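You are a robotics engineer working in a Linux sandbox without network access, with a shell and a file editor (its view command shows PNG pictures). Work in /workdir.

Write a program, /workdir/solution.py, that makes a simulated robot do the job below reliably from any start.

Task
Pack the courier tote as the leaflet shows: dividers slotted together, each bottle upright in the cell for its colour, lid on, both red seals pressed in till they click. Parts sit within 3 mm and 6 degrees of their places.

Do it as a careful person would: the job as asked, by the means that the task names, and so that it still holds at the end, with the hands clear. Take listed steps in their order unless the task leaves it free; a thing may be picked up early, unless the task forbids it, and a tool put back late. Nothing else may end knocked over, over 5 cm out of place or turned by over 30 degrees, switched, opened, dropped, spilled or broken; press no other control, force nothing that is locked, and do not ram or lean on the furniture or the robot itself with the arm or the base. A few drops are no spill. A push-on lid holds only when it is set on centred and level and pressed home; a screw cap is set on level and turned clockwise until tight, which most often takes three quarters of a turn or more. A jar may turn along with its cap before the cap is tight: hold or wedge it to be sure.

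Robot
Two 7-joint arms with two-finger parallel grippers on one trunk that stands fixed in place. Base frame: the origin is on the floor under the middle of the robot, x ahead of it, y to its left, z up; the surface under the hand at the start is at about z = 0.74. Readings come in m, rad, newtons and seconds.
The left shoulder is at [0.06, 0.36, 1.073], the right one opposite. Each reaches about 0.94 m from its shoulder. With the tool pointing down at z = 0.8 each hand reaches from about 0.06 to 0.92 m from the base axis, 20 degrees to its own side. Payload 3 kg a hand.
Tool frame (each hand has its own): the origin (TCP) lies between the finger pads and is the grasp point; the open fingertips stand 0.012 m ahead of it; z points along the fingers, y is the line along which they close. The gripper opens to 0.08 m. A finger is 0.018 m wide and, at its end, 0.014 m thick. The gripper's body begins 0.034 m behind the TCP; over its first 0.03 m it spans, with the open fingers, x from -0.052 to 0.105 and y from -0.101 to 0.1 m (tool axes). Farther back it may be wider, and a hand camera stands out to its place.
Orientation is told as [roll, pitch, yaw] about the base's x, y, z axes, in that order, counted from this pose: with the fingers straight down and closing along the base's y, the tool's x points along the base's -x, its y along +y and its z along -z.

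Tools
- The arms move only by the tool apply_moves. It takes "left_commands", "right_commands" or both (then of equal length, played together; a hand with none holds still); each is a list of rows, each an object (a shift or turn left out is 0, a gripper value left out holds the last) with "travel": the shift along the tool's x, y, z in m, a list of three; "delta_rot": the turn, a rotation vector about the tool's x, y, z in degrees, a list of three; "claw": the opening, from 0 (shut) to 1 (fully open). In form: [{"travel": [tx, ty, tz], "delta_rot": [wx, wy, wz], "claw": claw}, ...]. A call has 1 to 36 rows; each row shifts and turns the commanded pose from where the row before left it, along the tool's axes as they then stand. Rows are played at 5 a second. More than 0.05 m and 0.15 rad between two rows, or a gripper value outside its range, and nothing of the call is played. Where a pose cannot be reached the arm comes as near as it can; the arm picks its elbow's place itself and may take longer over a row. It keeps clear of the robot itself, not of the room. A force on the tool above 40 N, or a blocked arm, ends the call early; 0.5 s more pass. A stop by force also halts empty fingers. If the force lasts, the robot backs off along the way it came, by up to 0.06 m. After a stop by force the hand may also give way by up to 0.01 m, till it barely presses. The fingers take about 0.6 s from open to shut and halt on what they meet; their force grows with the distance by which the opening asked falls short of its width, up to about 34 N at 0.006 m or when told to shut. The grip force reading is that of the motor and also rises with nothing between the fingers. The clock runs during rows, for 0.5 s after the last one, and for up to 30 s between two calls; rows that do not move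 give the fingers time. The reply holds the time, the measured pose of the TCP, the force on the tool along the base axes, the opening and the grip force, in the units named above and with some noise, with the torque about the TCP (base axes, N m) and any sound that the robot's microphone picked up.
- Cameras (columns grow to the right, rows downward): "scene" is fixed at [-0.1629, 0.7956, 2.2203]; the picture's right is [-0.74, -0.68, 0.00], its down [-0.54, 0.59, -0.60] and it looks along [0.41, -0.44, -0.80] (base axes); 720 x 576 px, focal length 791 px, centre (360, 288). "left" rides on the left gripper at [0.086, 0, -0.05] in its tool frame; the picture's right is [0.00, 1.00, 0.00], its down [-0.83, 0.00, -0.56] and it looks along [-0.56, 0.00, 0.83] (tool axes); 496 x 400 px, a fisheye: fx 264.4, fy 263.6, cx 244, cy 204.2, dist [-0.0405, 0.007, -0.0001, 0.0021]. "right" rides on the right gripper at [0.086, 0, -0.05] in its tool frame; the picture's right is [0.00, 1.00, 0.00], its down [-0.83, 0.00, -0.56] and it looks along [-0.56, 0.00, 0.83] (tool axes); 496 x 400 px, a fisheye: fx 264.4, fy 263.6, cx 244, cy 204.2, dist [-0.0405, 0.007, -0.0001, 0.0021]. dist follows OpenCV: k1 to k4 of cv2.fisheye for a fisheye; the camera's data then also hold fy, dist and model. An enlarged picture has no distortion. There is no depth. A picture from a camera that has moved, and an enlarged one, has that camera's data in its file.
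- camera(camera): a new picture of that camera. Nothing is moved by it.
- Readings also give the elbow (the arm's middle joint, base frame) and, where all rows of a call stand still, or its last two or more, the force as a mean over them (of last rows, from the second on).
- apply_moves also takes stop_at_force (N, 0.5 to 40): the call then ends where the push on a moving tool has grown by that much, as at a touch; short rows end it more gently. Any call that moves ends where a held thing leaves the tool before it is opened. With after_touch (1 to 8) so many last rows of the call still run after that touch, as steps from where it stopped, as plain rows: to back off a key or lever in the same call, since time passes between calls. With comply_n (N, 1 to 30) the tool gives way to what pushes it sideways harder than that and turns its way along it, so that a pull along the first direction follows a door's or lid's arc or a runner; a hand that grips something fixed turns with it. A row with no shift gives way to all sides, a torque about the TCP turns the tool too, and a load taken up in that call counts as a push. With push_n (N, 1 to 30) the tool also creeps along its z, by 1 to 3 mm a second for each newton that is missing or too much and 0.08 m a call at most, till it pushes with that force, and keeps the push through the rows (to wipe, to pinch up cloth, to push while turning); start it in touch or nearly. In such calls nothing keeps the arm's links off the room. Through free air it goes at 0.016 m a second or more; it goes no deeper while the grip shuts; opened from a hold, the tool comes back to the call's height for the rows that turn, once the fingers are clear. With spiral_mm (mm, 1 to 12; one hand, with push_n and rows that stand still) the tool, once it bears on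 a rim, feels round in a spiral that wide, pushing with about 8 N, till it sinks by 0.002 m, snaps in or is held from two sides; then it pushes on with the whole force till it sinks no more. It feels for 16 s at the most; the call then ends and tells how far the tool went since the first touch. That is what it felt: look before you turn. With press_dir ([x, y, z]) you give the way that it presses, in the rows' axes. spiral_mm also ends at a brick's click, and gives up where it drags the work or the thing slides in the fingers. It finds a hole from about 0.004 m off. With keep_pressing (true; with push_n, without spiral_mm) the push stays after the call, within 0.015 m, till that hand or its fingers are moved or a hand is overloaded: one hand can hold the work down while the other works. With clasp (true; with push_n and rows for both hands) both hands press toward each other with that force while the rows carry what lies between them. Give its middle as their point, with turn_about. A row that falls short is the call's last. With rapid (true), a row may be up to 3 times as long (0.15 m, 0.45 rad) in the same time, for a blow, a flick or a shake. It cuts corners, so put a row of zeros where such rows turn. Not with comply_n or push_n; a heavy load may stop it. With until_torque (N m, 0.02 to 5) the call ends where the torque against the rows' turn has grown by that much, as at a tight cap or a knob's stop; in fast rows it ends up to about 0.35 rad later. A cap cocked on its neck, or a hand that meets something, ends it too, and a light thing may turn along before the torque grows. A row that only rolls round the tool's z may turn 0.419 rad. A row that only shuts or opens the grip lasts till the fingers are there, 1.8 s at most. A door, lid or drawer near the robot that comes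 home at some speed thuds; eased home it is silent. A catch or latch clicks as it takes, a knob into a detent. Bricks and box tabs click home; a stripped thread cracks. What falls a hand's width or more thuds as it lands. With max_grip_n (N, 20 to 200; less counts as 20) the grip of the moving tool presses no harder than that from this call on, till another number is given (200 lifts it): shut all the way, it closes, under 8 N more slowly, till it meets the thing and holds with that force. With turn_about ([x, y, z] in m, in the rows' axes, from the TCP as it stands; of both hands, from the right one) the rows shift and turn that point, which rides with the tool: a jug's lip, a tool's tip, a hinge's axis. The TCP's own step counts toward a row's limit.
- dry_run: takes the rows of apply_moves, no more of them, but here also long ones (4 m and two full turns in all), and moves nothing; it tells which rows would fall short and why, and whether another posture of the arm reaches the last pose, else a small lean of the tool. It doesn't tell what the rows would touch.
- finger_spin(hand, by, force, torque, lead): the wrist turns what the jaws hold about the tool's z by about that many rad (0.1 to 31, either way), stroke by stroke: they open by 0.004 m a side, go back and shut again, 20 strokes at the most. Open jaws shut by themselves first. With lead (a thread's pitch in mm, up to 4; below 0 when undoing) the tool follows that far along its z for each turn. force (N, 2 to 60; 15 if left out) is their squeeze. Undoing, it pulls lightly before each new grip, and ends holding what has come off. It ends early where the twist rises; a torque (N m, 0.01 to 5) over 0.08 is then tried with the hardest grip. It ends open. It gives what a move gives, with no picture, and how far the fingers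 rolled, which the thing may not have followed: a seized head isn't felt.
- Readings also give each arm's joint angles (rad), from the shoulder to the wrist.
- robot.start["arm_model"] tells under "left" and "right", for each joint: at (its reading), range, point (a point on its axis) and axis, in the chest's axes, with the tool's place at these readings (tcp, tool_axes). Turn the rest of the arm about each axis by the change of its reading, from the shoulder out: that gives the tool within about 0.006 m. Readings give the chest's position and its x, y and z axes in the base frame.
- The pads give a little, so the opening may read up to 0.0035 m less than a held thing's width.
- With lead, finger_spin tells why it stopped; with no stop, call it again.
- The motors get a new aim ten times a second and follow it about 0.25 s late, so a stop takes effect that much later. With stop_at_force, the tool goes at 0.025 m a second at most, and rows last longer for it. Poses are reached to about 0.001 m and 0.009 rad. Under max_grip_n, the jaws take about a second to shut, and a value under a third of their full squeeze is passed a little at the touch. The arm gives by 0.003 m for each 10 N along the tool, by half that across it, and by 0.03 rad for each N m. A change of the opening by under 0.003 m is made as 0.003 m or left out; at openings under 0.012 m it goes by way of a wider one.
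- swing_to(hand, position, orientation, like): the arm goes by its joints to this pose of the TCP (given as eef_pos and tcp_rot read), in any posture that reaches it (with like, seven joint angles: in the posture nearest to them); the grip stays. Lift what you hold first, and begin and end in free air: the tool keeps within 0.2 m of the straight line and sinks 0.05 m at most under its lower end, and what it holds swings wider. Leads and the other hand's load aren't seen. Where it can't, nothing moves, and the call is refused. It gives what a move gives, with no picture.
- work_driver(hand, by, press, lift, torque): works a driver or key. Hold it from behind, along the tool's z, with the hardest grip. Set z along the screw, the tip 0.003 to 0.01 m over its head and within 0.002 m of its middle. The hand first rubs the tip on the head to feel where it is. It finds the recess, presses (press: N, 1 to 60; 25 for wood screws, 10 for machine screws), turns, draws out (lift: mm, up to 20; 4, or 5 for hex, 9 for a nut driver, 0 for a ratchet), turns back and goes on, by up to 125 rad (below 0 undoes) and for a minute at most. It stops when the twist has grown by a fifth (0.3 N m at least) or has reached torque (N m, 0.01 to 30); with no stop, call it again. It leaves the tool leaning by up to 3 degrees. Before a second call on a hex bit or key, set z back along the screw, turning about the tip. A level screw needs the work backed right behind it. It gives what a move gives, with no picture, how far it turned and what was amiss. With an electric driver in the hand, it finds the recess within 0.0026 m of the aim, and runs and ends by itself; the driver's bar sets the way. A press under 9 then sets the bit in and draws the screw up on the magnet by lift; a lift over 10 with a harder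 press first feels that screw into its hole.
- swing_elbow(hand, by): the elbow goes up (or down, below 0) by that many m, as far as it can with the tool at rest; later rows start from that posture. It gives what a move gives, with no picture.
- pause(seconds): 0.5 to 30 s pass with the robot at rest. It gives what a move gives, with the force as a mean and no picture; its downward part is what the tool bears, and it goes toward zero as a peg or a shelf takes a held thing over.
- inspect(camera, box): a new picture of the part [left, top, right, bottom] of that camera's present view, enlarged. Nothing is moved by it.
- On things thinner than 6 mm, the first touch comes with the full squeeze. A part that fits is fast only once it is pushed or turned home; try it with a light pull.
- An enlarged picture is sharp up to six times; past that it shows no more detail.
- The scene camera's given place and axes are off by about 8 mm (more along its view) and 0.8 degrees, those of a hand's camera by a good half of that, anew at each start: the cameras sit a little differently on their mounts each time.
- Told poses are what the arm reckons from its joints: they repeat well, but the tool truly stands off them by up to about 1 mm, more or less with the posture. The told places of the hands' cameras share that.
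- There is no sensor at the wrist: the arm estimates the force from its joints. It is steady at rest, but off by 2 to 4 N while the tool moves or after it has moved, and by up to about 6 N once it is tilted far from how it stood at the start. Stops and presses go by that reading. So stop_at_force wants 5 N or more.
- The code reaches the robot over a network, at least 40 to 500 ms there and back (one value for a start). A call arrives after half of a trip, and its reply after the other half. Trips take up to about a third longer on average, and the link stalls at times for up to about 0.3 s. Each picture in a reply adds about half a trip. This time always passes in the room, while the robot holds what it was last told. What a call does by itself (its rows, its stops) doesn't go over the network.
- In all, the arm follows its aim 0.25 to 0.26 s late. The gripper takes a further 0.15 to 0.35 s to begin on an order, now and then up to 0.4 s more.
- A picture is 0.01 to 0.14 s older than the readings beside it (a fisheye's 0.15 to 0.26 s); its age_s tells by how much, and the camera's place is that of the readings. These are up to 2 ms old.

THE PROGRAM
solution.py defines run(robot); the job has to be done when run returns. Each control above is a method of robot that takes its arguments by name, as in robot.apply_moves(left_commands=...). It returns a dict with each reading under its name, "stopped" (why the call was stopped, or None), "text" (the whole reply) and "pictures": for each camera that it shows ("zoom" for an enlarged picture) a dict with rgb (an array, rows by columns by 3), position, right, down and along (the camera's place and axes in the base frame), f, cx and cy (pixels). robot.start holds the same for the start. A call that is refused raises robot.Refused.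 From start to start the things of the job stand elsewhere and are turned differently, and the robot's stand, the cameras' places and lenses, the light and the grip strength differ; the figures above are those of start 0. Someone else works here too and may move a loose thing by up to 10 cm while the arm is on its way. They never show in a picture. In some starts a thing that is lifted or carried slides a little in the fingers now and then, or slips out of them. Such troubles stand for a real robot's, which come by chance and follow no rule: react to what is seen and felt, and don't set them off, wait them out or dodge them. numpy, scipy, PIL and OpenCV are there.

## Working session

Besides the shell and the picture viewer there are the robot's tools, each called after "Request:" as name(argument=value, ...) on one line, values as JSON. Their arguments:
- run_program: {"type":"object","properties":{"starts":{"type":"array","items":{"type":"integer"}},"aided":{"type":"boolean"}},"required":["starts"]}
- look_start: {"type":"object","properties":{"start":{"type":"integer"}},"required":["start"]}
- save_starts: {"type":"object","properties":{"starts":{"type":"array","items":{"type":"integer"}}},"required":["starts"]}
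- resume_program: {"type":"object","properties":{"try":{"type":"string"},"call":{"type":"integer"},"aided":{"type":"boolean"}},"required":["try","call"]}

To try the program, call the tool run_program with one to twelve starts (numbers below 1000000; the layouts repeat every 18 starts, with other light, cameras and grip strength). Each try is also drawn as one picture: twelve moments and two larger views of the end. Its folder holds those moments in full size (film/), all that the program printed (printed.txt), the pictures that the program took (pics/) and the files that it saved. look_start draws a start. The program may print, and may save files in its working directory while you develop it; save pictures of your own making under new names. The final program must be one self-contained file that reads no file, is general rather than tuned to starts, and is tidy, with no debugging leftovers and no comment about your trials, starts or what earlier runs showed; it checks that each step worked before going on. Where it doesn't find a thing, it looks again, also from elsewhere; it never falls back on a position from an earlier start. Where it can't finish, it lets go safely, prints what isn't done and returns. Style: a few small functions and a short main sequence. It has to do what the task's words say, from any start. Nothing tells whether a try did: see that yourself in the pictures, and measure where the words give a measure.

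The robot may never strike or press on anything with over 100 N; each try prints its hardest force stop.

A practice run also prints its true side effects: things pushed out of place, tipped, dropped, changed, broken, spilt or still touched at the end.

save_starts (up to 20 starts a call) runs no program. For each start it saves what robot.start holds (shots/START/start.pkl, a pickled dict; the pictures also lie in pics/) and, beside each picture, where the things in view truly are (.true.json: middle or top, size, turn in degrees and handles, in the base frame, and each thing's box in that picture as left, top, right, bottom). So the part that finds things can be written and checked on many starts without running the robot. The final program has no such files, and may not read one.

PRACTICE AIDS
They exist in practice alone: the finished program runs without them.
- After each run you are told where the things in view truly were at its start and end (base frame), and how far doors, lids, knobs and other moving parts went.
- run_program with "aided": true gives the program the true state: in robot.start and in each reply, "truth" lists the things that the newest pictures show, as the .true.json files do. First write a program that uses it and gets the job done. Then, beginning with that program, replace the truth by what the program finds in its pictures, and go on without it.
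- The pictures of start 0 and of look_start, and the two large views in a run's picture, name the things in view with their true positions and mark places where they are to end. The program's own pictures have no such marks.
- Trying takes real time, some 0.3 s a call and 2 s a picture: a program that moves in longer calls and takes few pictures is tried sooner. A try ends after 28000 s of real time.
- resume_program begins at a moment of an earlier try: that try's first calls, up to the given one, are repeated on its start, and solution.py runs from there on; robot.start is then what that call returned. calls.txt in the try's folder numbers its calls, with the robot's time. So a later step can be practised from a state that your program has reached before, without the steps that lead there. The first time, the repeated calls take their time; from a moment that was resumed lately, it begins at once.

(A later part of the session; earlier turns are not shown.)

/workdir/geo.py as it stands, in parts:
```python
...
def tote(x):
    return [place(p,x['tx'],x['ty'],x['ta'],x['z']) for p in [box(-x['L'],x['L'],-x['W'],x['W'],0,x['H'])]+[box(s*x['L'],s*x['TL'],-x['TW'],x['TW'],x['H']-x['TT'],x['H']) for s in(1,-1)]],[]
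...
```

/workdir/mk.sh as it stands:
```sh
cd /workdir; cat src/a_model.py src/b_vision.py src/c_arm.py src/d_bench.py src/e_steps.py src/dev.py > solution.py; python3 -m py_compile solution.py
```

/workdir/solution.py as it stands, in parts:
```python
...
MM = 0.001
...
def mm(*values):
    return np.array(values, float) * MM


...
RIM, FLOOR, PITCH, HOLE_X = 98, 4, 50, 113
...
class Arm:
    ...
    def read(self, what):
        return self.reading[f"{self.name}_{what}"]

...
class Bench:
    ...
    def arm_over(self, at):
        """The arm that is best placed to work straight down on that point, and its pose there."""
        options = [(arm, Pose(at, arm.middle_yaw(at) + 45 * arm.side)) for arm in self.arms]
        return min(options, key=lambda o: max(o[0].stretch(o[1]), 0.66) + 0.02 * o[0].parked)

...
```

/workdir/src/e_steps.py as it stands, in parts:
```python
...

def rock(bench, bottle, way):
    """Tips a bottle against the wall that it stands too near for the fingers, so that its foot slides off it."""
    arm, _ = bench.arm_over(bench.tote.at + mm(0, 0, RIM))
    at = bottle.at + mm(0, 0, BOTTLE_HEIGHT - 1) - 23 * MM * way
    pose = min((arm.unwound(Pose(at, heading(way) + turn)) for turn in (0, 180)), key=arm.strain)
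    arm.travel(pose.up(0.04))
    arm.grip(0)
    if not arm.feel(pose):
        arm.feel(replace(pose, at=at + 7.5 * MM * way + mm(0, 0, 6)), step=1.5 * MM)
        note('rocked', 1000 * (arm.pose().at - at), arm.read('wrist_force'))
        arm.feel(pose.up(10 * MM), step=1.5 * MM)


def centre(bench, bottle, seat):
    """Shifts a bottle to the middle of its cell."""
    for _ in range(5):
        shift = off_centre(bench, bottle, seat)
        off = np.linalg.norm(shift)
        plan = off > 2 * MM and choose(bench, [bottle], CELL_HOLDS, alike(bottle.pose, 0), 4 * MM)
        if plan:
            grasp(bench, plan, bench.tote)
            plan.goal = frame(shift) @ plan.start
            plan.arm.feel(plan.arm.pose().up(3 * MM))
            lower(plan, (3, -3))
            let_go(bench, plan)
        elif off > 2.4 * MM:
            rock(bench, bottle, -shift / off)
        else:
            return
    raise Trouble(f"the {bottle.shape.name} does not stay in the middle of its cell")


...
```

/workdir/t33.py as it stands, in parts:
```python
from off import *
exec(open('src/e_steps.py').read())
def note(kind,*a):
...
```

```bash
cd /workdir && cat src/dev.py x_corner.py mkres.py; sed -n 36,150p runs/025_start55/trace.txt | cut -c1-220
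```

```text
# ---- development only
import pickle as _pk, time as _tm, re as _re
_LOG = []; _TR = open('trace.txt', 'w'); _S = dict(t=0, truth=[], n=0, tag='survey')
def _w(*a): print('%6.1f' % _S['t'], *a, file=_TR, flush=True)
def _r(v, k=1000, d=1): return np.round(np.asarray(v, float) * k, d).tolist()
def _p(p): return '%s y%.1f p%.1f r%.1f' % (_r(p.at), p.yaw, p.pitch, p.roll)
_vinit = View.__init__
def _vlog(self, picture, arm):
    _vinit(self, picture, arm)
    self.n = len(_LOG)
    _LOG.append(dict(pic=dict(picture, rgb=cv2.imencode('.png', picture['rgb'])[1]), hand=arm.name, tool=arm.tool(), opening=arm.opening(), mount=arm.mount.copy(), wood=arm.wood, t=_S['t'], tag=_S['tag'], truth=_S['truth']))
View.__init__ = _vlog
def _near(at, name=None):
    c = [t for t in _S['truth'] if name is None or name in t['name']]
    if not c: return ''
    t = min(c, key=lambda t: np.linalg.norm(np.subtract(t['centre'], at)))
    return 'TRUE %s %s yaw %s tilt %s z %s' % (t['name'], _r(t['centre'], d=0), t.get('yaw'), t.get('tilt'), t.get('foot_top_z'))
def note(kind, *a):
    if kind == 'step': _S['tag'] = '%s%s' % a; _w('===== call', _S['n'], *a)
    elif kind == 'measure': _w('measure #%d' % (len(_LOG) - 1), a[0].shape.name, _r(a[1].at), 'yaw %.2f' % a[1].yaw, 'moved', _r(a[1].at - a[0].at), '%.2f' % wrap(a[1].yaw - a[0].yaw), 'seen %.2f' % a[1].seen, _near(a[1].at, a[0].shape.name))
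    elif kind == 'plan': _w('plan', a[0].arm.name, a[0].thing.shape.name, 'score %.2f' % a[0].score, _p(a[1]), '->', _p(a[2]))
    elif kind in ('gripped', 'lifted', 'brought', 'released'):
        plan = a[0]; arm = plan.arm
        th = plan.thing; v = arm.look(); part = arm.tool() @ np.linalg.inv(plan.hold.tool)
        c = Thing(th.shape, part).corners(); mid = (c.min(0) + c.max(0)) / 2
        _w(kind, '#%d' % v.n, _p(arm.pose()), 'w %.1f' % (arm.opening() * 1000), 'expect', _r(mid), 'top %.1f' % (c[:, 2].max() * 1000), _near(mid, th.shape.name))
    elif kind in ('lowered', 'pressed'): _w(kind, 'off', _r(a[0].pose().at - a[1].at), _r(a[0].pose().numbers()[3:] - a[1].numbers()[3:], 1, 2), 'F', _r(a[0].read('wrist_force'), 1))
    elif kind == 'trouble':
        for arm in a[0].arms: arm.look()
        b = a[0]; pack = lambda t: (next((k + (':' + c if c else '') for k, v in globals().items() for c, s in (v.items() if isinstance(v, dict) and k.isupper() else [('', v)]) if s is t.shape), None), t.pose, t.seen, t.spread is ASKEW)
        if b.tote: _pk.dump(([pack(t) for t in [b.tote] + b.loose], [pack(t) for t in b.seats], b.room, b.back, b.slots), open('bench%d.pkl' % _S['t'], 'wb'))
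    else: _w(kind, *a)
class _Spy:
    def __init__(s, robot): s.robot = robot; s.start = robot.start; s.Refused = robot.Refused
    def __getattr__(s, name):
        def call(**k):
            r = getattr(s.robot, name)(**k); _S['n'] += 1
            _S['t'] = r.get('time_s', _S['t'])
            if r.get('truth') and r.get('pictures'): _S['truth'] = r['truth']['things'] if isinstance(r['truth'], dict) else r['truth']
            snd = [l for l in r['text'].split('\n') if _re.search('sound|hear|click|thud|micro', l)]
            if r.get('stopped') or snd: _w('  call %d' % _S['n'], name, 'stopped:', str(r.get('stopped'))[:110], snd)
            for key in r:
                if 'out of reach' in key: _w('  call %d' % _S['n'], 'SHORT', key[:5], str(r[key])[:110], r.get(key.split()[0] + '_joint angles'))
            if name == 'dry_run' and 'would fall short' in r['text']: _w('  dry', r['text'][:150])
            for h in ('left', 'right'):
                if h + '_joint angles' in r: _S[h] = r[h + '_joint angles']
            return r
        return call
_run = run
def run(robot):
    t0 = _tm.process_time()
    try:
        _run(_Spy(robot))
    finally:
        _pk.dump(_LOG, open('log.pkl', 'wb')); print('sim %.0f s, cpu %.0f s, %d calls, %d views' % (_S['t'], _tm.process_time() - t0, _S['n'], len(_LOG)))

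_cc=check_cells; _once=[]
def check_cells(bench):
    if not _once:
        _once.append(1)
        for k,(dx,dy) in ((0,(4,4)),(3,(0,4.2)),(4,(4.2,0)),(7,(2.5,2.5))):
            part=bench.seats[4+k]; sg=np.sign(part.pose[:2,3]); b=replace(part,pose=bench.tote.pose@part.pose); off_centre(bench,b,part.pose)
            arm,_=bench.arm_over(bench.tote.at+mm(0,0,RIM)); R=bench.tote.pose[:3,:3]; way=R@np.r_[sg,0]/2**.5
            pose=min((arm.unwound(Pose(b.at+mm(0,0,89)-0.007*way,heading(way)+t)) for t in(0,180)),key=arm.strain)
            arm.travel(pose.up(0.04)); arm.grip(0.026); arm.feel(pose); arm.grip(0); arm.feel(pose.up(0.002))
            goal=replace(pose,at=pose.at+R@mm(dx*sg[0],dy*sg[1],0)+(bench.tote.pose@part.pose)[:3,3]-b.at); arm.feel(goal.up(0.002),step=0.001); arm.feel(goal); arm.grip(0.0245); arm.feel(goal.up(0.03)); _w('##### displaced',k)
    _cc(bench)
# python3 mkres.py RUN_start steps_done [extra.py] : solution.py that resumes with that many steps packed
import sys,re,ast,os,pickle,numpy as np
from off import *
run,done=sys.argv[1],int(sys.argv[2]); L=rawlog(run); s=int(run.split('start')[1])
mounts={e['hand']:e['mount'].tolist() for e in L}; wood={e['hand']:e['wood'].tolist() for e in L if e['wood'] is not None}
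m=[re.search(r'measure #\d+ tote (\[.*?\]) yaw (\S+)',l) for l in open('runs/'+run+'/trace.txt')]; m=[x for x in m if x][-1]
st=FR(s).start; lens={h:{k:v for k,v in next(e['pic'] for e in L if e['hand']==h and 'dist' in e['pic']).items() if k in('f','cx','cy')} for h in mounts}
os.system('sh mk.sh')
open('solution.py','a').write(f'''
_Bench=Bench; _steps=steps
def Bench(robot):
    robot.start=dict(robot.start, arm_model={ {h:{'point':st['arm_model'][h]['point']} for h in mounts} }, pictures={{h:dict(l,rgb=np.zeros((400,496,3))) for h,l in {lens}.items()}})
    robot.start["chest position"]={list(st['chest position'])}
    for h,j in { {h:st[h+'_joint angles'] for h in mounts} }.items(): robot.start[h+'_joint angles']=j
    b=_Bench(robot); b.calibrated=True
    for a in b.arms: a.mount=np.array({mounts}[a.name]); a.wood=np.float32({wood}[a.name]); a.reading=robot.pause(seconds=0.5)
    b.tote=Thing(TOTE,frame(np.array({m[1]})/1000,{m[2]}))
    parts=[(LONG_DIVIDER,frame(mm(0,0,FLOOR)))]+[(SHORT_DIVIDER,frame(mm(x,0,FLOOR),90)) for x in(-50,0,50)]+[(BOTTLES[c],seat) for c,seat in CELLS]+[(LID,frame(mm(0,0,92)))]+[(SEAL,frame(mm(113,0,109)))]
    b.seats=[Thing(*p) for p in parts[:{done}]]; b.slots=list(RACK_SLOTS[{done}:])
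    if '_prepare' in globals(): _prepare(b)
    return b
def steps(): return list(_steps())[{done}:]
'''+(open(sys.argv[3]).read() if len(sys.argv)>3 else ''))
 848.0 off_centre [1.  0.9 0. ]
 852.1 joints left [0.7, 0.8, 0.0, 1.5, -0.0, 0.9, -1.4]
 864.4 ##### displaced 7
 868.0 joints left [0.8, 0.4, -0.2, 1.7, 0.1, 1.1, -0.1]
 869.3 measure #41 tote [613.1, -35.4, 740.0] yaw 104.14 moved [-0.0, 0.0, 0.0] 0.07 seen 0.75 TRUE courier tote [613.0, -35.0, 789.0] yaw 104.0 tilt 0 z [0.74, 0.838]
 869.3 measure #41 pink bottle [621.6, 48.1, 744.0] yaw 104.14 moved [2.6, 4.6, 0.0] 0.00 seen 1.00 TRUE pink bottle [622.0, 48.0, 787.0] yaw -37.0 tilt 0 z [0.744, 0.831]
 869.3 off_centre [-2.6 -4.6  0. ]
 869.3 cell pink [ 0.075 -0.025]
 871.0 joints left [0.8, 0.4, -0.2, 1.7, 0.1, 1.1, -0.1]
 872.4 measure #42 tote [613.1, -35.6, 740.0] yaw 104.15 moved [0.1, -0.2, 0.0] 0.01 seen 0.75 TRUE courier tote [613.0, -35.0, 789.0] yaw 104.0 tilt 0 z [0.74, 0.838]
 872.4 measure #42 pink bottle [621.7, 47.9, 744.0] yaw 104.15 moved [0.0, -0.0, 0.0] 0.00 seen 1.00 TRUE pink bottle [622.0, 48.0, 787.0] yaw -37.0 tilt 0 z [0.744, 0.831]
 872.4 off_centre [-2.6 -4.6  0. ]
 874.0 joints left [0.8, 0.4, -0.2, 1.7, 0.1, 1.1, -0.1]
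 875.4 measure #43 tote [613.1, -35.6, 740.0] yaw 104.15 moved [-0.0, 0.0, 0.0] 0.00 seen 0.75 TRUE courier tote [613.0, -35.0, 789.0] yaw 104.0 tilt 0 z [0.74, 0.838]
 875.4 measure #43 pink bottle [621.7, 47.9, 744.0] yaw 104.15 moved [0.0, 0.0, 0.0] 0.00 seen 1.00 TRUE pink bottle [622.0, 48.0, 787.0] yaw -37.0 tilt 0 z [0.744, 0.831]
 875.4 off_centre [-2.7 -4.6  0. ]
 880.2 joints left [0.6, 0.5, -0.0, 1.9, 0.0, 0.7, -1.6]
 886.7 rocked [4.72774436 7.04044606 6.        ] [2.1, -2.0, 0.8]
 892.9 joints left [0.8, 0.4, -0.2, 1.7, 0.1, 1.1, -0.1]
 894.3 measure #44 tote [613.3, -35.5, 740.0] yaw 104.15 moved [0.2, 0.1, 0.0] 0.00 seen 0.75 TRUE courier tote [613.0, -35.0, 789.0] yaw 104.0 tilt 0 z [0.74, 0.838]
 894.3 measure #44 pink bottle [615.5, 37.3, 744.0] yaw 104.15 moved [-6.3, -10.7, 0.0] 0.00 seen 1.00 TRUE pink bottle [615.0, 37.0, 787.0] yaw -37.0 tilt 0 z [0.744, 0.831]
 894.3 off_centre [3.7 6.  0. ]
 894.3 plan left pink bottle score 3.78 [612.9, 33.0, 833.0] y-120.8 p0.0 r0.0 -> [612.9, 33.0, 833.0] y-120.8 p0.0 r0.0
 899.5 joints left [0.6, 0.5, 0.0, 1.6, -0.0, 1.1, -1.5]
 900.8 measure #45 tote [613.1, -35.6, 740.0] yaw 104.09 moved [-0.2, -0.1, 0.0] -0.07 seen 0.99 TRUE courier tote [613.0, -35.0, 789.0] yaw 104.0 tilt 0 z [0.74, 0.838]
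 911.6 gripped #46 [613.2, 33.2, 833.3] y-121.0 p-0.1 r-0.2 w 20.7 expect [615.4, 37.2, 807.5] top 831.0 TRUE pink bottle [615.0, 37.0, 788.0] yaw -37.0 tilt 0 z [0.744, 0.831]
 916.4 lowered off [0.3, -0.0, -0.4] [0.36, -0.0, 0.0] F [1.6, -1.6, 4.0]
 924.1 joints left [0.8, 0.4, -0.2, 1.7, 0.1, 1.1, -0.1]
 925.4 measure #47 tote [614.0, -35.6, 740.0] yaw 103.79 moved [0.9, -0.0, 0.0] -0.30 seen 0.73 TRUE courier tote [613.0, -36.0, 789.0] yaw 104.0 tilt 0 z [0.74, 0.838]
 925.4 measure #47 pink bottle [620.3, 43.1, 744.0] yaw -121.21 moved [-0.1, -0.1, 0.0] 0.00 seen 1.00 TRUE pink bottle [620.0, 43.0, 787.0] yaw -37.0 tilt 0 z [0.744, 0.831]
 925.4 off_centre [0.1 0.1 0. ]
 927.1 joints left [0.8, 0.4, -0.2, 1.7, 0.1, 1.1, -0.1]
 928.5 measure #48 tote [613.9, -35.4, 740.0] yaw 103.79 moved [-0.1, 0.2, 0.0] 0.01 seen 0.74 TRUE courier tote [613.0, -36.0, 789.0] yaw 104.0 tilt 0 z [0.74, 0.838]
 928.5 measure #48 purple bottle [632.0, -3.7, 744.0] yaw 103.79 moved [-0.2, 1.5, 0.0] 0.00 seen 1.00 TRUE purple bottle [632.0, -4.0, 787.0] yaw 63.0 tilt 0 z [0.744, 0.831]
 928.5 off_centre [ 0.2 -1.5  0. ]
 930.1 joints left [0.8, 0.4, -0.2, 1.7, 0.1, 1.1, -0.1]
 931.6 measure #49 tote [613.9, -35.7, 740.0] yaw 103.78 moved [0.0, -0.3, 0.0] -0.01 seen 0.74 TRUE courier tote [613.0, -36.0, 789.0] yaw 104.0 tilt 0 z [0.74, 0.838]
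 931.6 measure #49 orange bottle [643.8, -53.2, 744.0] yaw 103.78 moved [-0.4, 0.7, 0.0] 0.00 seen 1.00 TRUE orange bottle [644.0, -53.0, 787.0] yaw 163.0 tilt 0 z [0.744, 0.831]
 931.6 off_centre [ 0.4 -0.7  0. ]
 933.2 joints left [0.8, 0.4, -0.2, 1.7, 0.1, 1.1, -0.1]
 934.6 measure #50 tote [613.7, -35.6, 740.0] yaw 103.79 moved [-0.2, 0.1, 0.0] 0.00 seen 0.74 TRUE courier tote [613.0, -36.0, 789.0] yaw 104.0 tilt 0 z [0.74, 0.838]
 934.6 measure #50 green bottle [657.5, -102.7, 744.0] yaw 103.79 moved [1.6, -0.2, 0.0] 0.00 seen 1.00 TRUE green bottle [658.0, -103.0, 787.0] yaw -151.0 tilt 0 z [0.744, 0.831]
 934.6 off_centre [-1.6  0.2  0. ]
 936.3 joints left [0.8, 0.4, -0.2, 1.7, 0.1, 1.1, -0.1]
 937.6 measure #51 tote [613.9, -35.5, 740.0] yaw 103.79 moved [0.2, 0.0, 0.0] 0.00 seen 0.73 TRUE courier tote [613.0, -36.0, 789.0] yaw 104.0 tilt 0 z [0.74, 0.838]
 937.6 measure #51 green bottle [568.4, 34.4, 744.0] yaw 103.79 moved [-3.4, 3.0, 0.0] 0.00 seen 1.00 TRUE green bottle [568.0, 34.0, 787.0] yaw -89.0 tilt 0 z [0.744, 0.831]
 937.6 off_centre [ 3.4 -3.   0. ]
 937.6 cell green [0.075 0.025]
 939.4 joints left [0.8, 0.4, -0.2, 1.6, 0.1, 1.1, -0.1]
 940.7 measure #52 tote [613.9, -35.9, 740.0] yaw 103.78 moved [0.0, -0.4, 0.0] -0.01 seen 0.74 TRUE courier tote [613.0, -36.0, 789.0] yaw 104.0 tilt 0 z [0.74, 0.838]
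 940.7 measure #52 green bottle [568.4, 34.0, 744.0] yaw 103.78 moved [-0.0, -0.0, 0.0] 0.00 seen 1.00 TRUE green bottle [568.0, 34.0, 787.0] yaw -89.0 tilt 0 z [0.744, 0.831]
 940.7 off_centre [ 3.4 -3.   0. ]
 942.4 joints left [0.8, 0.4, -0.2, 1.7, 0.1, 1.1, -0.1]
 943.8 measure #53 tote [613.7, -35.9, 740.0] yaw 103.78 moved [-0.2, -0.1, 0.0] -0.00 seen 0.73 TRUE courier tote [613.0, -36.0, 789.0] yaw 104.0 tilt 0 z [0.74, 0.838]
 943.8 measure #53 green bottle [568.2, 34.0, 744.0] yaw 103.78 moved [0.0, 0.0, 0.0] 0.00 seen 1.00 TRUE green bottle [568.0, 34.0, 787.0] yaw -89.0 tilt 0 z [0.744, 0.831]
 943.8 off_centre [ 3.3 -3.1  0. ]
 946.8 joints left [0.7, 0.5, -0.2, 1.9, 0.1, 0.7, -0.2]
 953.3 rocked [-5.84367594  4.66280967  6.4       ] [1.1, -1.6, -0.3]
 957.6 joints left [0.8, 0.4, -0.2, 1.7, 0.1, 1.1, -0.1]
 959.0 measure #54 tote [613.9, -35.6, 740.0] yaw 103.78 moved [0.1, 0.3, 0.0] 0.00 seen 0.74 TRUE courier tote [613.0, -36.0, 789.0] yaw 104.0 tilt 0 z [0.74, 0.838]
 959.0 measure #54 green bottle [571.5, 31.4, 744.0] yaw 103.78 moved [3.1, -3.0, 0.0] 0.00 seen 1.00 TRUE green bottle [571.0, 31.0, 787.0] yaw -87.0 tilt 0 z [0.744, 0.831]
 959.0 off_centre [ 0.2 -0.1  0. ]
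 960.6 joints left [0.8, 0.4, -0.2, 1.7, 0.1, 1.1, -0.1]
 962.0 measure #55 tote [613.8, -35.6, 740.0] yaw 103.80 moved [-0.1, -0.0, 0.0] 0.01 seen 0.75 TRUE courier tote [613.0, -36.0, 789.0] yaw 104.0 tilt 0 z [0.74, 0.838]
 962.0 measure #55 orange bottle [583.5, -16.3, 744.0] yaw 103.80 moved [-0.0, 1.1, 0.0] 0.00 seen 1.00 TRUE orange bottle [583.0, -16.0, 787.0] yaw 6.0 tilt 0 z [0.744, 0.831]
 962.0 off_centre [ 0.  -1.1  0. ]
 963.6 joints left [0.8, 0.4, -0.2, 1.7, 0.1, 1.1, -0.1]
 965.0 measure #56 tote [613.7, -35.6, 740.0] yaw 103.80 moved [-0.0, -0.0, 0.0] -0.00 seen 0.75 TRUE courier tote [613.0, -36.0, 789.0] yaw 104.0 tilt 0 z [0.74, 0.838]
 965.0 measure #56 purple bottle [594.8, -65.8, 744.0] yaw 103.80 moved [-0.7, 0.1, 0.0] 0.00 seen 1.00 TRUE purple bottle [595.0, -66.0, 787.0] yaw 75.0 tilt 0 z [0.744, 0.831]
 965.0 off_centre [ 0.7 -0.1  0. ]
 966.8 joints left [0.8, 0.4, -0.2, 1.7, 0.1, 1.1, -0.1]
 968.1 measure #57 tote [613.7, -35.6, 740.0] yaw 103.80 moved [-0.0, 0.0, 0.0] 0.00 seen 0.74 TRUE courier tote [613.0, -36.0, 789.0] yaw 104.0 tilt 0 z [0.74, 0.838]
 968.1 measure #57 pink bottle [604.6, -117.5, 744.0] yaw 103.80 moved [-2.8, -3.0, 0.0] 0.00 seen 1.00 TRUE pink bottle [605.0, -118.0, 787.0] yaw -68.0 tilt 0 z [0.744, 0.831]
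 968.1 off_centre [2.8 3.  0. ]
 968.1 cell pink [-0.075  0.025]
 969.8 joints left [0.8, 0.4, -0.2, 1.7, 0.1, 1.1, -0.1]
 971.1 measure #58 tote [613.9, -35.6, 740.0] yaw 103.80 moved [0.2, 0.0, 0.0] 0.00 seen 0.75 TRUE courier tote [613.0, -36.0, 789.0] yaw 104.0 tilt 0 z [0.74, 0.838]
 971.1 measure #58 pink bottle [604.7, -117.3, 744.0] yaw 103.80 moved [0.0, 0.1, 0.0] 0.00 seen 1.00 TRUE pink bottle [605.0, -118.0, 787.0] yaw -68.0 tilt 0 z [0.744, 0.831]
 971.1 off_centre [2.8 2.9 0. ]
 972.8 joints left [0.8, 0.4, -0.2, 1.7, 0.1, 1.1, -0.1]
 974.2 measure #59 tote [614.0, -35.6, 740.0] yaw 103.80 moved [0.0, -0.0, 0.0] 0.00 seen 0.74 TRUE courier tote [613.0, -36.0, 789.0] yaw 104.0 tilt 0 z [0.74, 0.838]
 974.2 measure #59 pink bottle [604.8, -117.3, 744.0] yaw 103.80 moved [0.0, 0.0, 0.0] 0.00 seen 1.00 TRUE pink bottle [605.0, -118.0, 787.0] yaw -68.0 tilt 0 z [0.744, 0.831]
 974.2 off_centre [2.8 2.9 0. ]
 979.4 joints left [0.6, 0.8, 0.1, 1.4, -0.1, 0.9, -1.6]
 985.6 rocked [-4.26084066 -5.12222684  5.8       ] [-0.1, 2.3, -0.1]
 991.9 joints left [0.8, 0.4, -0.2, 1.7, 0.1, 1.1, -0.1]
 993.3 measure #60 tote [613.8, -35.5, 740.0] yaw 103.78 moved [-0.1, 0.1, 0.0] -0.02 seen 0.76 TRUE courier tote [613.0, -36.0, 789.0] yaw 104.0 tilt 0 z [0.74, 0.838]
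 993.3 measure #60 pink bottle [605.5, -116.8, 744.0] yaw 103.78 moved [0.8, 0.4, 0.0] 0.00 seen 1.00 TRUE pink bottle [605.0, -117.0, 787.0] yaw -70.0 tilt 0 z [0.744, 0.831]
 993.3 off_centre [2.  2.5 0. ]
 998.3 joints left [0.6, 0.8, 0.1, 1.4, -0.1, 0.9, -1.5]
1004.5 rocked [-3.74530908 -5.85221066  5.9       ] [-0.3, 0.8, 0.1]
1010.6 joints left [0.8, 0.4, -0.2, 1.6, 0.1, 1.1, -0.1]
1011.9 measure #61 tote [613.7, -35.8, 740.0] yaw 103.76 moved [-0.2, -0.3, 0.0] -0.02 seen 0.75 TRUE courier tote [613.0, -36.0, 789.0] yaw 104.0 tilt 0 z [0.74, 0.838]
1011.9 measure #61 pink bottle [605.0, -117.1, 744.0] yaw 103.76 moved [-0.2, 0.0, 0.0] 0.00 seen 1.00 TRUE pink bottle [605.0, -117.0, 787.0] yaw -69.0 tilt 0 z [0.744, 0.831]
1011.9 off_centre [2.2 2.5 0. ]
1017.2 joints left [0.6, 0.8, 0.1, 1.4, -0.1, 0.9, -1.6]
1023.3 rocked [-4.85270435 -5.05371982  6.        ] [1.1, -0.2, -2.7]
1029.4 joints left [0.8, 0.4, -0.2, 1.7, 0.1, 1.1, -0.1]
1030.8 measure #62 tote [613.8, -35.5, 740.0] yaw 103.79 moved [0.1, 0.3, 0.0] 0.03 seen 0.73 TRUE courier tote [613.0, -36.0, 789.0] yaw 104.0 tilt 0 z [0.74, 0.838]
1030.8 measure #62 pink bottle [604.9, -116.7, 744.0] yaw 103.79 moved [-0.2, 0.1, 0.0] 0.00 seen 1.00 TRUE pink bottle [605.0, -117.0, 787.0] yaw -68.0 tilt 0 z [0.744, 0.831]
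1030.8 off_centre [2.4 2.4 0. ]
1036.0 joints left [0.6, 0.8, 0.1, 1.4, -0.1, 0.9, -1.6]
1042.1 rocked [-5.33559903 -4.93189549  6.1       ] [0.9, 1.5, -1.2]
1048.4 joints left [0.8, 0.4, -0.2, 1.7, 0.1, 1.1, -0.1]
1049.7 measure #63 tote [613.7, -35.6, 740.0] yaw 103.77 moved [-0.0, -0.1, 0.0] -0.01 seen 0.74 TRUE courier tote [613.0, -36.0, 789.0] yaw 104.0 tilt 0 z [0.74, 0.838]
1049.7 measure #63 pink bottle [605.4, -117.2, 744.0] yaw 103.77 moved [0.5, -0.3, 0.0] 0.00 seen 1.00 TRUE pink bottle [605.0, -118.0, 787.0] yaw -71.0 tilt 0 z [0.744, 0.831]
1049.7 off_centre [1.9 2.7 0. ]
1054.8 joints left [0.6, 0.8, 0.1, 1.4, -0.1, 0.9, -1.4]
1061.0 rocked [-4.20372489 -5.30238141  6.3       ] [0.6, 1.0, -1.1]
1063.1 NOTE the pink bottle does not stay in the middle of its cell
1074.4 joints right [-1.1, -0.5, 1.1, 2.3, 0.5, 1.4, -0.2]
1078.9 joints right [-2.5, -0.9, 2.1, 1.1, 0.7, 1.7, -0.2]
1085.0 joints right [-1.3, -0.3, 1.8, 1.9, 0.4, 1.3, 0.4]
1088.9 joints right [-1.8, -0.7, 2.1, 1.5, 0.6, 1.3, 0.2]
1094.2 joints right [-1.7, -0.6, 2.1, 1.8, 0.5, 1.3, -0.0]
```

```bash
cd /workdir && python3 - <<'E'
p='src/e_steps.py'; s=open(p).read()
s=s.replace('''def rock(bench, bottle, way):
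    """Tips a bottle against the wall that it stands too near for the fingers, so that its foot slides off it."""
    arm, _ = bench.arm_over(bench.tote.at + mm(0, 0, RIM))
''','''def rock(bench, bottle, shift):
    """Tips a bottle against the wall that it stands too near for the fingers, so that its foot slides off it."""
    arm, _ = bench.arm_over(bench.tote.at + mm(0, 0, RIM))
    way = -shift / np.linalg.norm(shift)
''')
s=s.replace("at=at + 7.5 * MM * way + mm(0, 0, 6))","at=at + 13 * MM * way + shift + mm(0, 0, 6))")
s=s.replace("rock(bench, bottle, -shift / off)","rock(bench, bottle, shift)")
open(p,'w').write(s)
p='x_corner.py'; s=open(p).read()
s=s.replace("((0,(4,4)),(3,(0,4.2)),(4,(4.2,0)),(7,(2.5,2.5)))","((0,(2.2,2.2)),(3,(3,3)),(4,(4.2,4.2)),(7,(2.5,2.5)))")
open(p,'w').write(s)
E
python3 mkres.py 015_start55 12 x_corner.py && grep -n "13 \* MM \* way" solution.py
```

```text
1247:        arm.feel(replace(pose, at=at + 13 * MM * way + shift + mm(0, 0, 6)), step=1.5 * MM)
```

Request:
resume_program(try="015_start55", call=412, aided=true)

```text
start 55: the program ran to its end; ended at 1360 s after 405 calls; force stops 0; side effects: none; picture: runs/026_start55/film.png
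truly, at the start (base frame, m): courier tote middle [0.608, -0.04, 0.789], turned 103.0 degrees; long divider middle [0.583, 0.222, 0.775], turned -105.0 degrees; short divider middle [0.455, 0.256, 0.775], turned -105.0 degrees; short divider middle [0.498, 0.245, 0.775], turned -105.0 degrees; short divider middle [0.54, 0.233, 0.775], turned -105.0 degrees; green bottle middle [0.817, -0.341, 0.783], turned 121.0 degrees; green bottle middle [0.783, -0.243, 0.783], turned 61.0 degrees; orange bottle middle [0.518, -0.376, 0.783], turned -9.0 degrees; orange bottle middle [0.602, -0.232, 0.783], turned 149.0 degrees; purple bottle middle [0.417, -0.283, 0.783], turned 61.0 degrees; purple bottle middle [0.439, 0.022, 0.783], turned 94.0 degrees; pink bottle middle [0.697, -0.253, 0.783], turned -97.0 degrees; pink bottle middle [0.349, -0.083, 0.783], turned -97.0 degrees; tote lid middle [0.755, -0.03, 0.753], turned -90.0 degrees; red seal middle [0.714, 0.333, 0.748], turned 172.0 degrees; red seal middle [0.745, 0.159, 0.748], turned -84.0 degrees
truly, at the end (base frame, m): courier tote middle [0.609, -0.04, 0.789], turned 104.0 degrees; tote lid middle [0.61, -0.039, 0.845], turned 104.0 degrees; red seal middle [0.582, 0.07, 0.839], turned 58.0 degrees; red seal middle [0.637, -0.15, 0.839], turned -142.0 degrees; scanner battery middle [0.46, 0.65, 0.746], turned -87.0 degrees; green bush middle [0.55, -0.54, 0.746], turned -90.0 degrees; unwinder base middle [0.61, -0.7, 0.795], turned -90.0 degrees; grey platter middle [0.66, -0.51, 0.754], turned -90.0 degrees; guide spool middle [0.56, -0.86, 0.766], turned -90.0 degrees; orange flange middle [0.75, -0.625, 0.753], turned -90.0 degrees
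The tote is packed and sealed.
sim 1360 s, cpu 37 s, 405 calls, 96 views
```

```bash
cd /workdir; grep -nE "off_centre|rocked|displaced|gripped|NOTE" runs/026_start55/trace.txt | cut -c1-150 | head -80
```

```text
18: 788.0 off_centre [ 0.5 -0.3  0. ]
20: 805.9 ##### displaced 0
24: 810.9 off_centre [ 1.9 -0.5  0. ]
26: 826.9 ##### displaced 3
30: 830.2 off_centre [ 0.3 -0.6  0. ]
32: 845.9 ##### displaced 4
36: 849.3 off_centre [0.3 0.4 0. ]
38: 865.9 ##### displaced 7
42: 871.0 off_centre [-0.9 -3.6  0. ]
47: 874.1 off_centre [-0.9 -3.6  0. ]
51: 877.1 off_centre [-0.8 -3.6  0. ]
53: 888.6 rocked [2.37685438 9.1902746  6.2       ] [0.9, -0.8, 0.4]
57: 895.7 off_centre [0.7 5.6 0. ]
61: 913.3 gripped #44 [611.5, 29.1, 833.1] y-120.9 p0.1 r0.0 w 20.4 expect [614.2, 33.7, 807.5] top 831.0 TRUE pink bottle [614.0, 34.0, 787.0] yaw -3
67: 926.6 off_centre [-0.3  0.4  0. ]
71: 929.6 off_centre [-0.1 -1.5  0. ]
75: 932.7 off_centre [ 0.  -0.9  0. ]
79: 935.7 off_centre [-3.5  1.9  0. ]
84: 938.8 off_centre [-3.5  1.9  0. ]
88: 941.8 off_centre [-3.6  2.   0. ]
90: 952.0 rocked [ 7.64466787 -4.84920105  5.5       ] [-2.0, 1.4, 1.6]
94: 957.9 off_centre [ 5.7 -3.5  0. ]
98: 973.9 gripped #53 [642.1, -100.7, 832.7] y-31.1 p-0.2 r-0.2 w 20.7 expect [646.0, -103.3, 807.5] top 831.0 TRUE green bottle [646.0, -103.0, 788.0
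103: 985.7 off_centre [-0.7 -0.4  0. ]
107: 988.7 off_centre [ 5.  -2.8  0. ]
112: 991.7 off_centre [ 4.9 -2.8  0. ]
116: 995.0 off_centre [ 5.  -2.8  0. ]
118:1004.5 rocked [-6.28712842  4.42738812  5.5       ] [1.9, -3.5, -1.6]
122:1010.0 off_centre [-3.   1.1  0. ]
126:1025.5 gripped #60 [574.2, 23.4, 833.0] y-30.8 p-0.1 r0.1 w 20.7 expect [570.1, 26.0, 807.5] top 831.0 TRUE green bottle [570.0, 26.0, 787.0] yaw 
131:1037.4 off_centre [-0.1  0.2  0. ]
135:1040.5 off_centre [-0.2 -1.1  0. ]
139:1043.6 off_centre [ 0.3 -0.1  0. ]
143:1046.6 off_centre [3.1 2.8 0. ]
148:1049.6 off_centre [3.1 2.7 0. ]
152:1052.7 off_centre [3.1 2.9 0. ]
154:1065.0 rocked [-6.38690576 -6.3815049   6.4       ] [2.4, 1.3, -0.4]
158:1073.1 off_centre [-3.2 -3.4  0. ]
162:1090.8 gripped #69 [608.8, -111.3, 833.3] y-121.3 p0.0 r-0.1 w 20.7 expect [606.3, -115.3, 807.5] top 831.0 TRUE pink bottle [606.0, -115.0, 788.0
168:1104.2 off_centre [0.1 0.8 0. ]
176:1139.5 gripped #74 [753.9, -29.9, 763.5] y180.0 p7.9 r0.1 w 69.7 expect [755.3, -29.9, 756.9] top 767.1 TRUE tote lid [755.0, -30.0, 754.0] yaw -9
194:1203.3 gripped #80 [702.5, 334.2, 756.2] y-187.8 p36.2 r0.1 w 14.6 expect [713.5, 334.0, 748.0] top 756.0 TRUE red seal [714.0, 333.0, 748.0] yaw 
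213:1267.5 gripped #87 [746.3, 149.6, 755.5] y-84.0 p-9.3 r-0.1 w 14.6 expect [746.3, 158.6, 748.0] top 756.0 TRUE red seal [745.0, 159.0, 748.0] yaw 
224:1313.3 gripped #92 [410.2, -83.5, 756.4] y-135.5 p41.6 r0.2 w 14.6 expect [416.3, -77.7, 748.0] top 756.0 TRUE red seal [419.0, -75.0, 749.0] yaw 
```

```bash
cd /workdir && sh mk.sh && rm -rf /tmp/src_027 && cp -r src /tmp/src_027 && wc -l solution.py
```

```text
1492 solution.py
```

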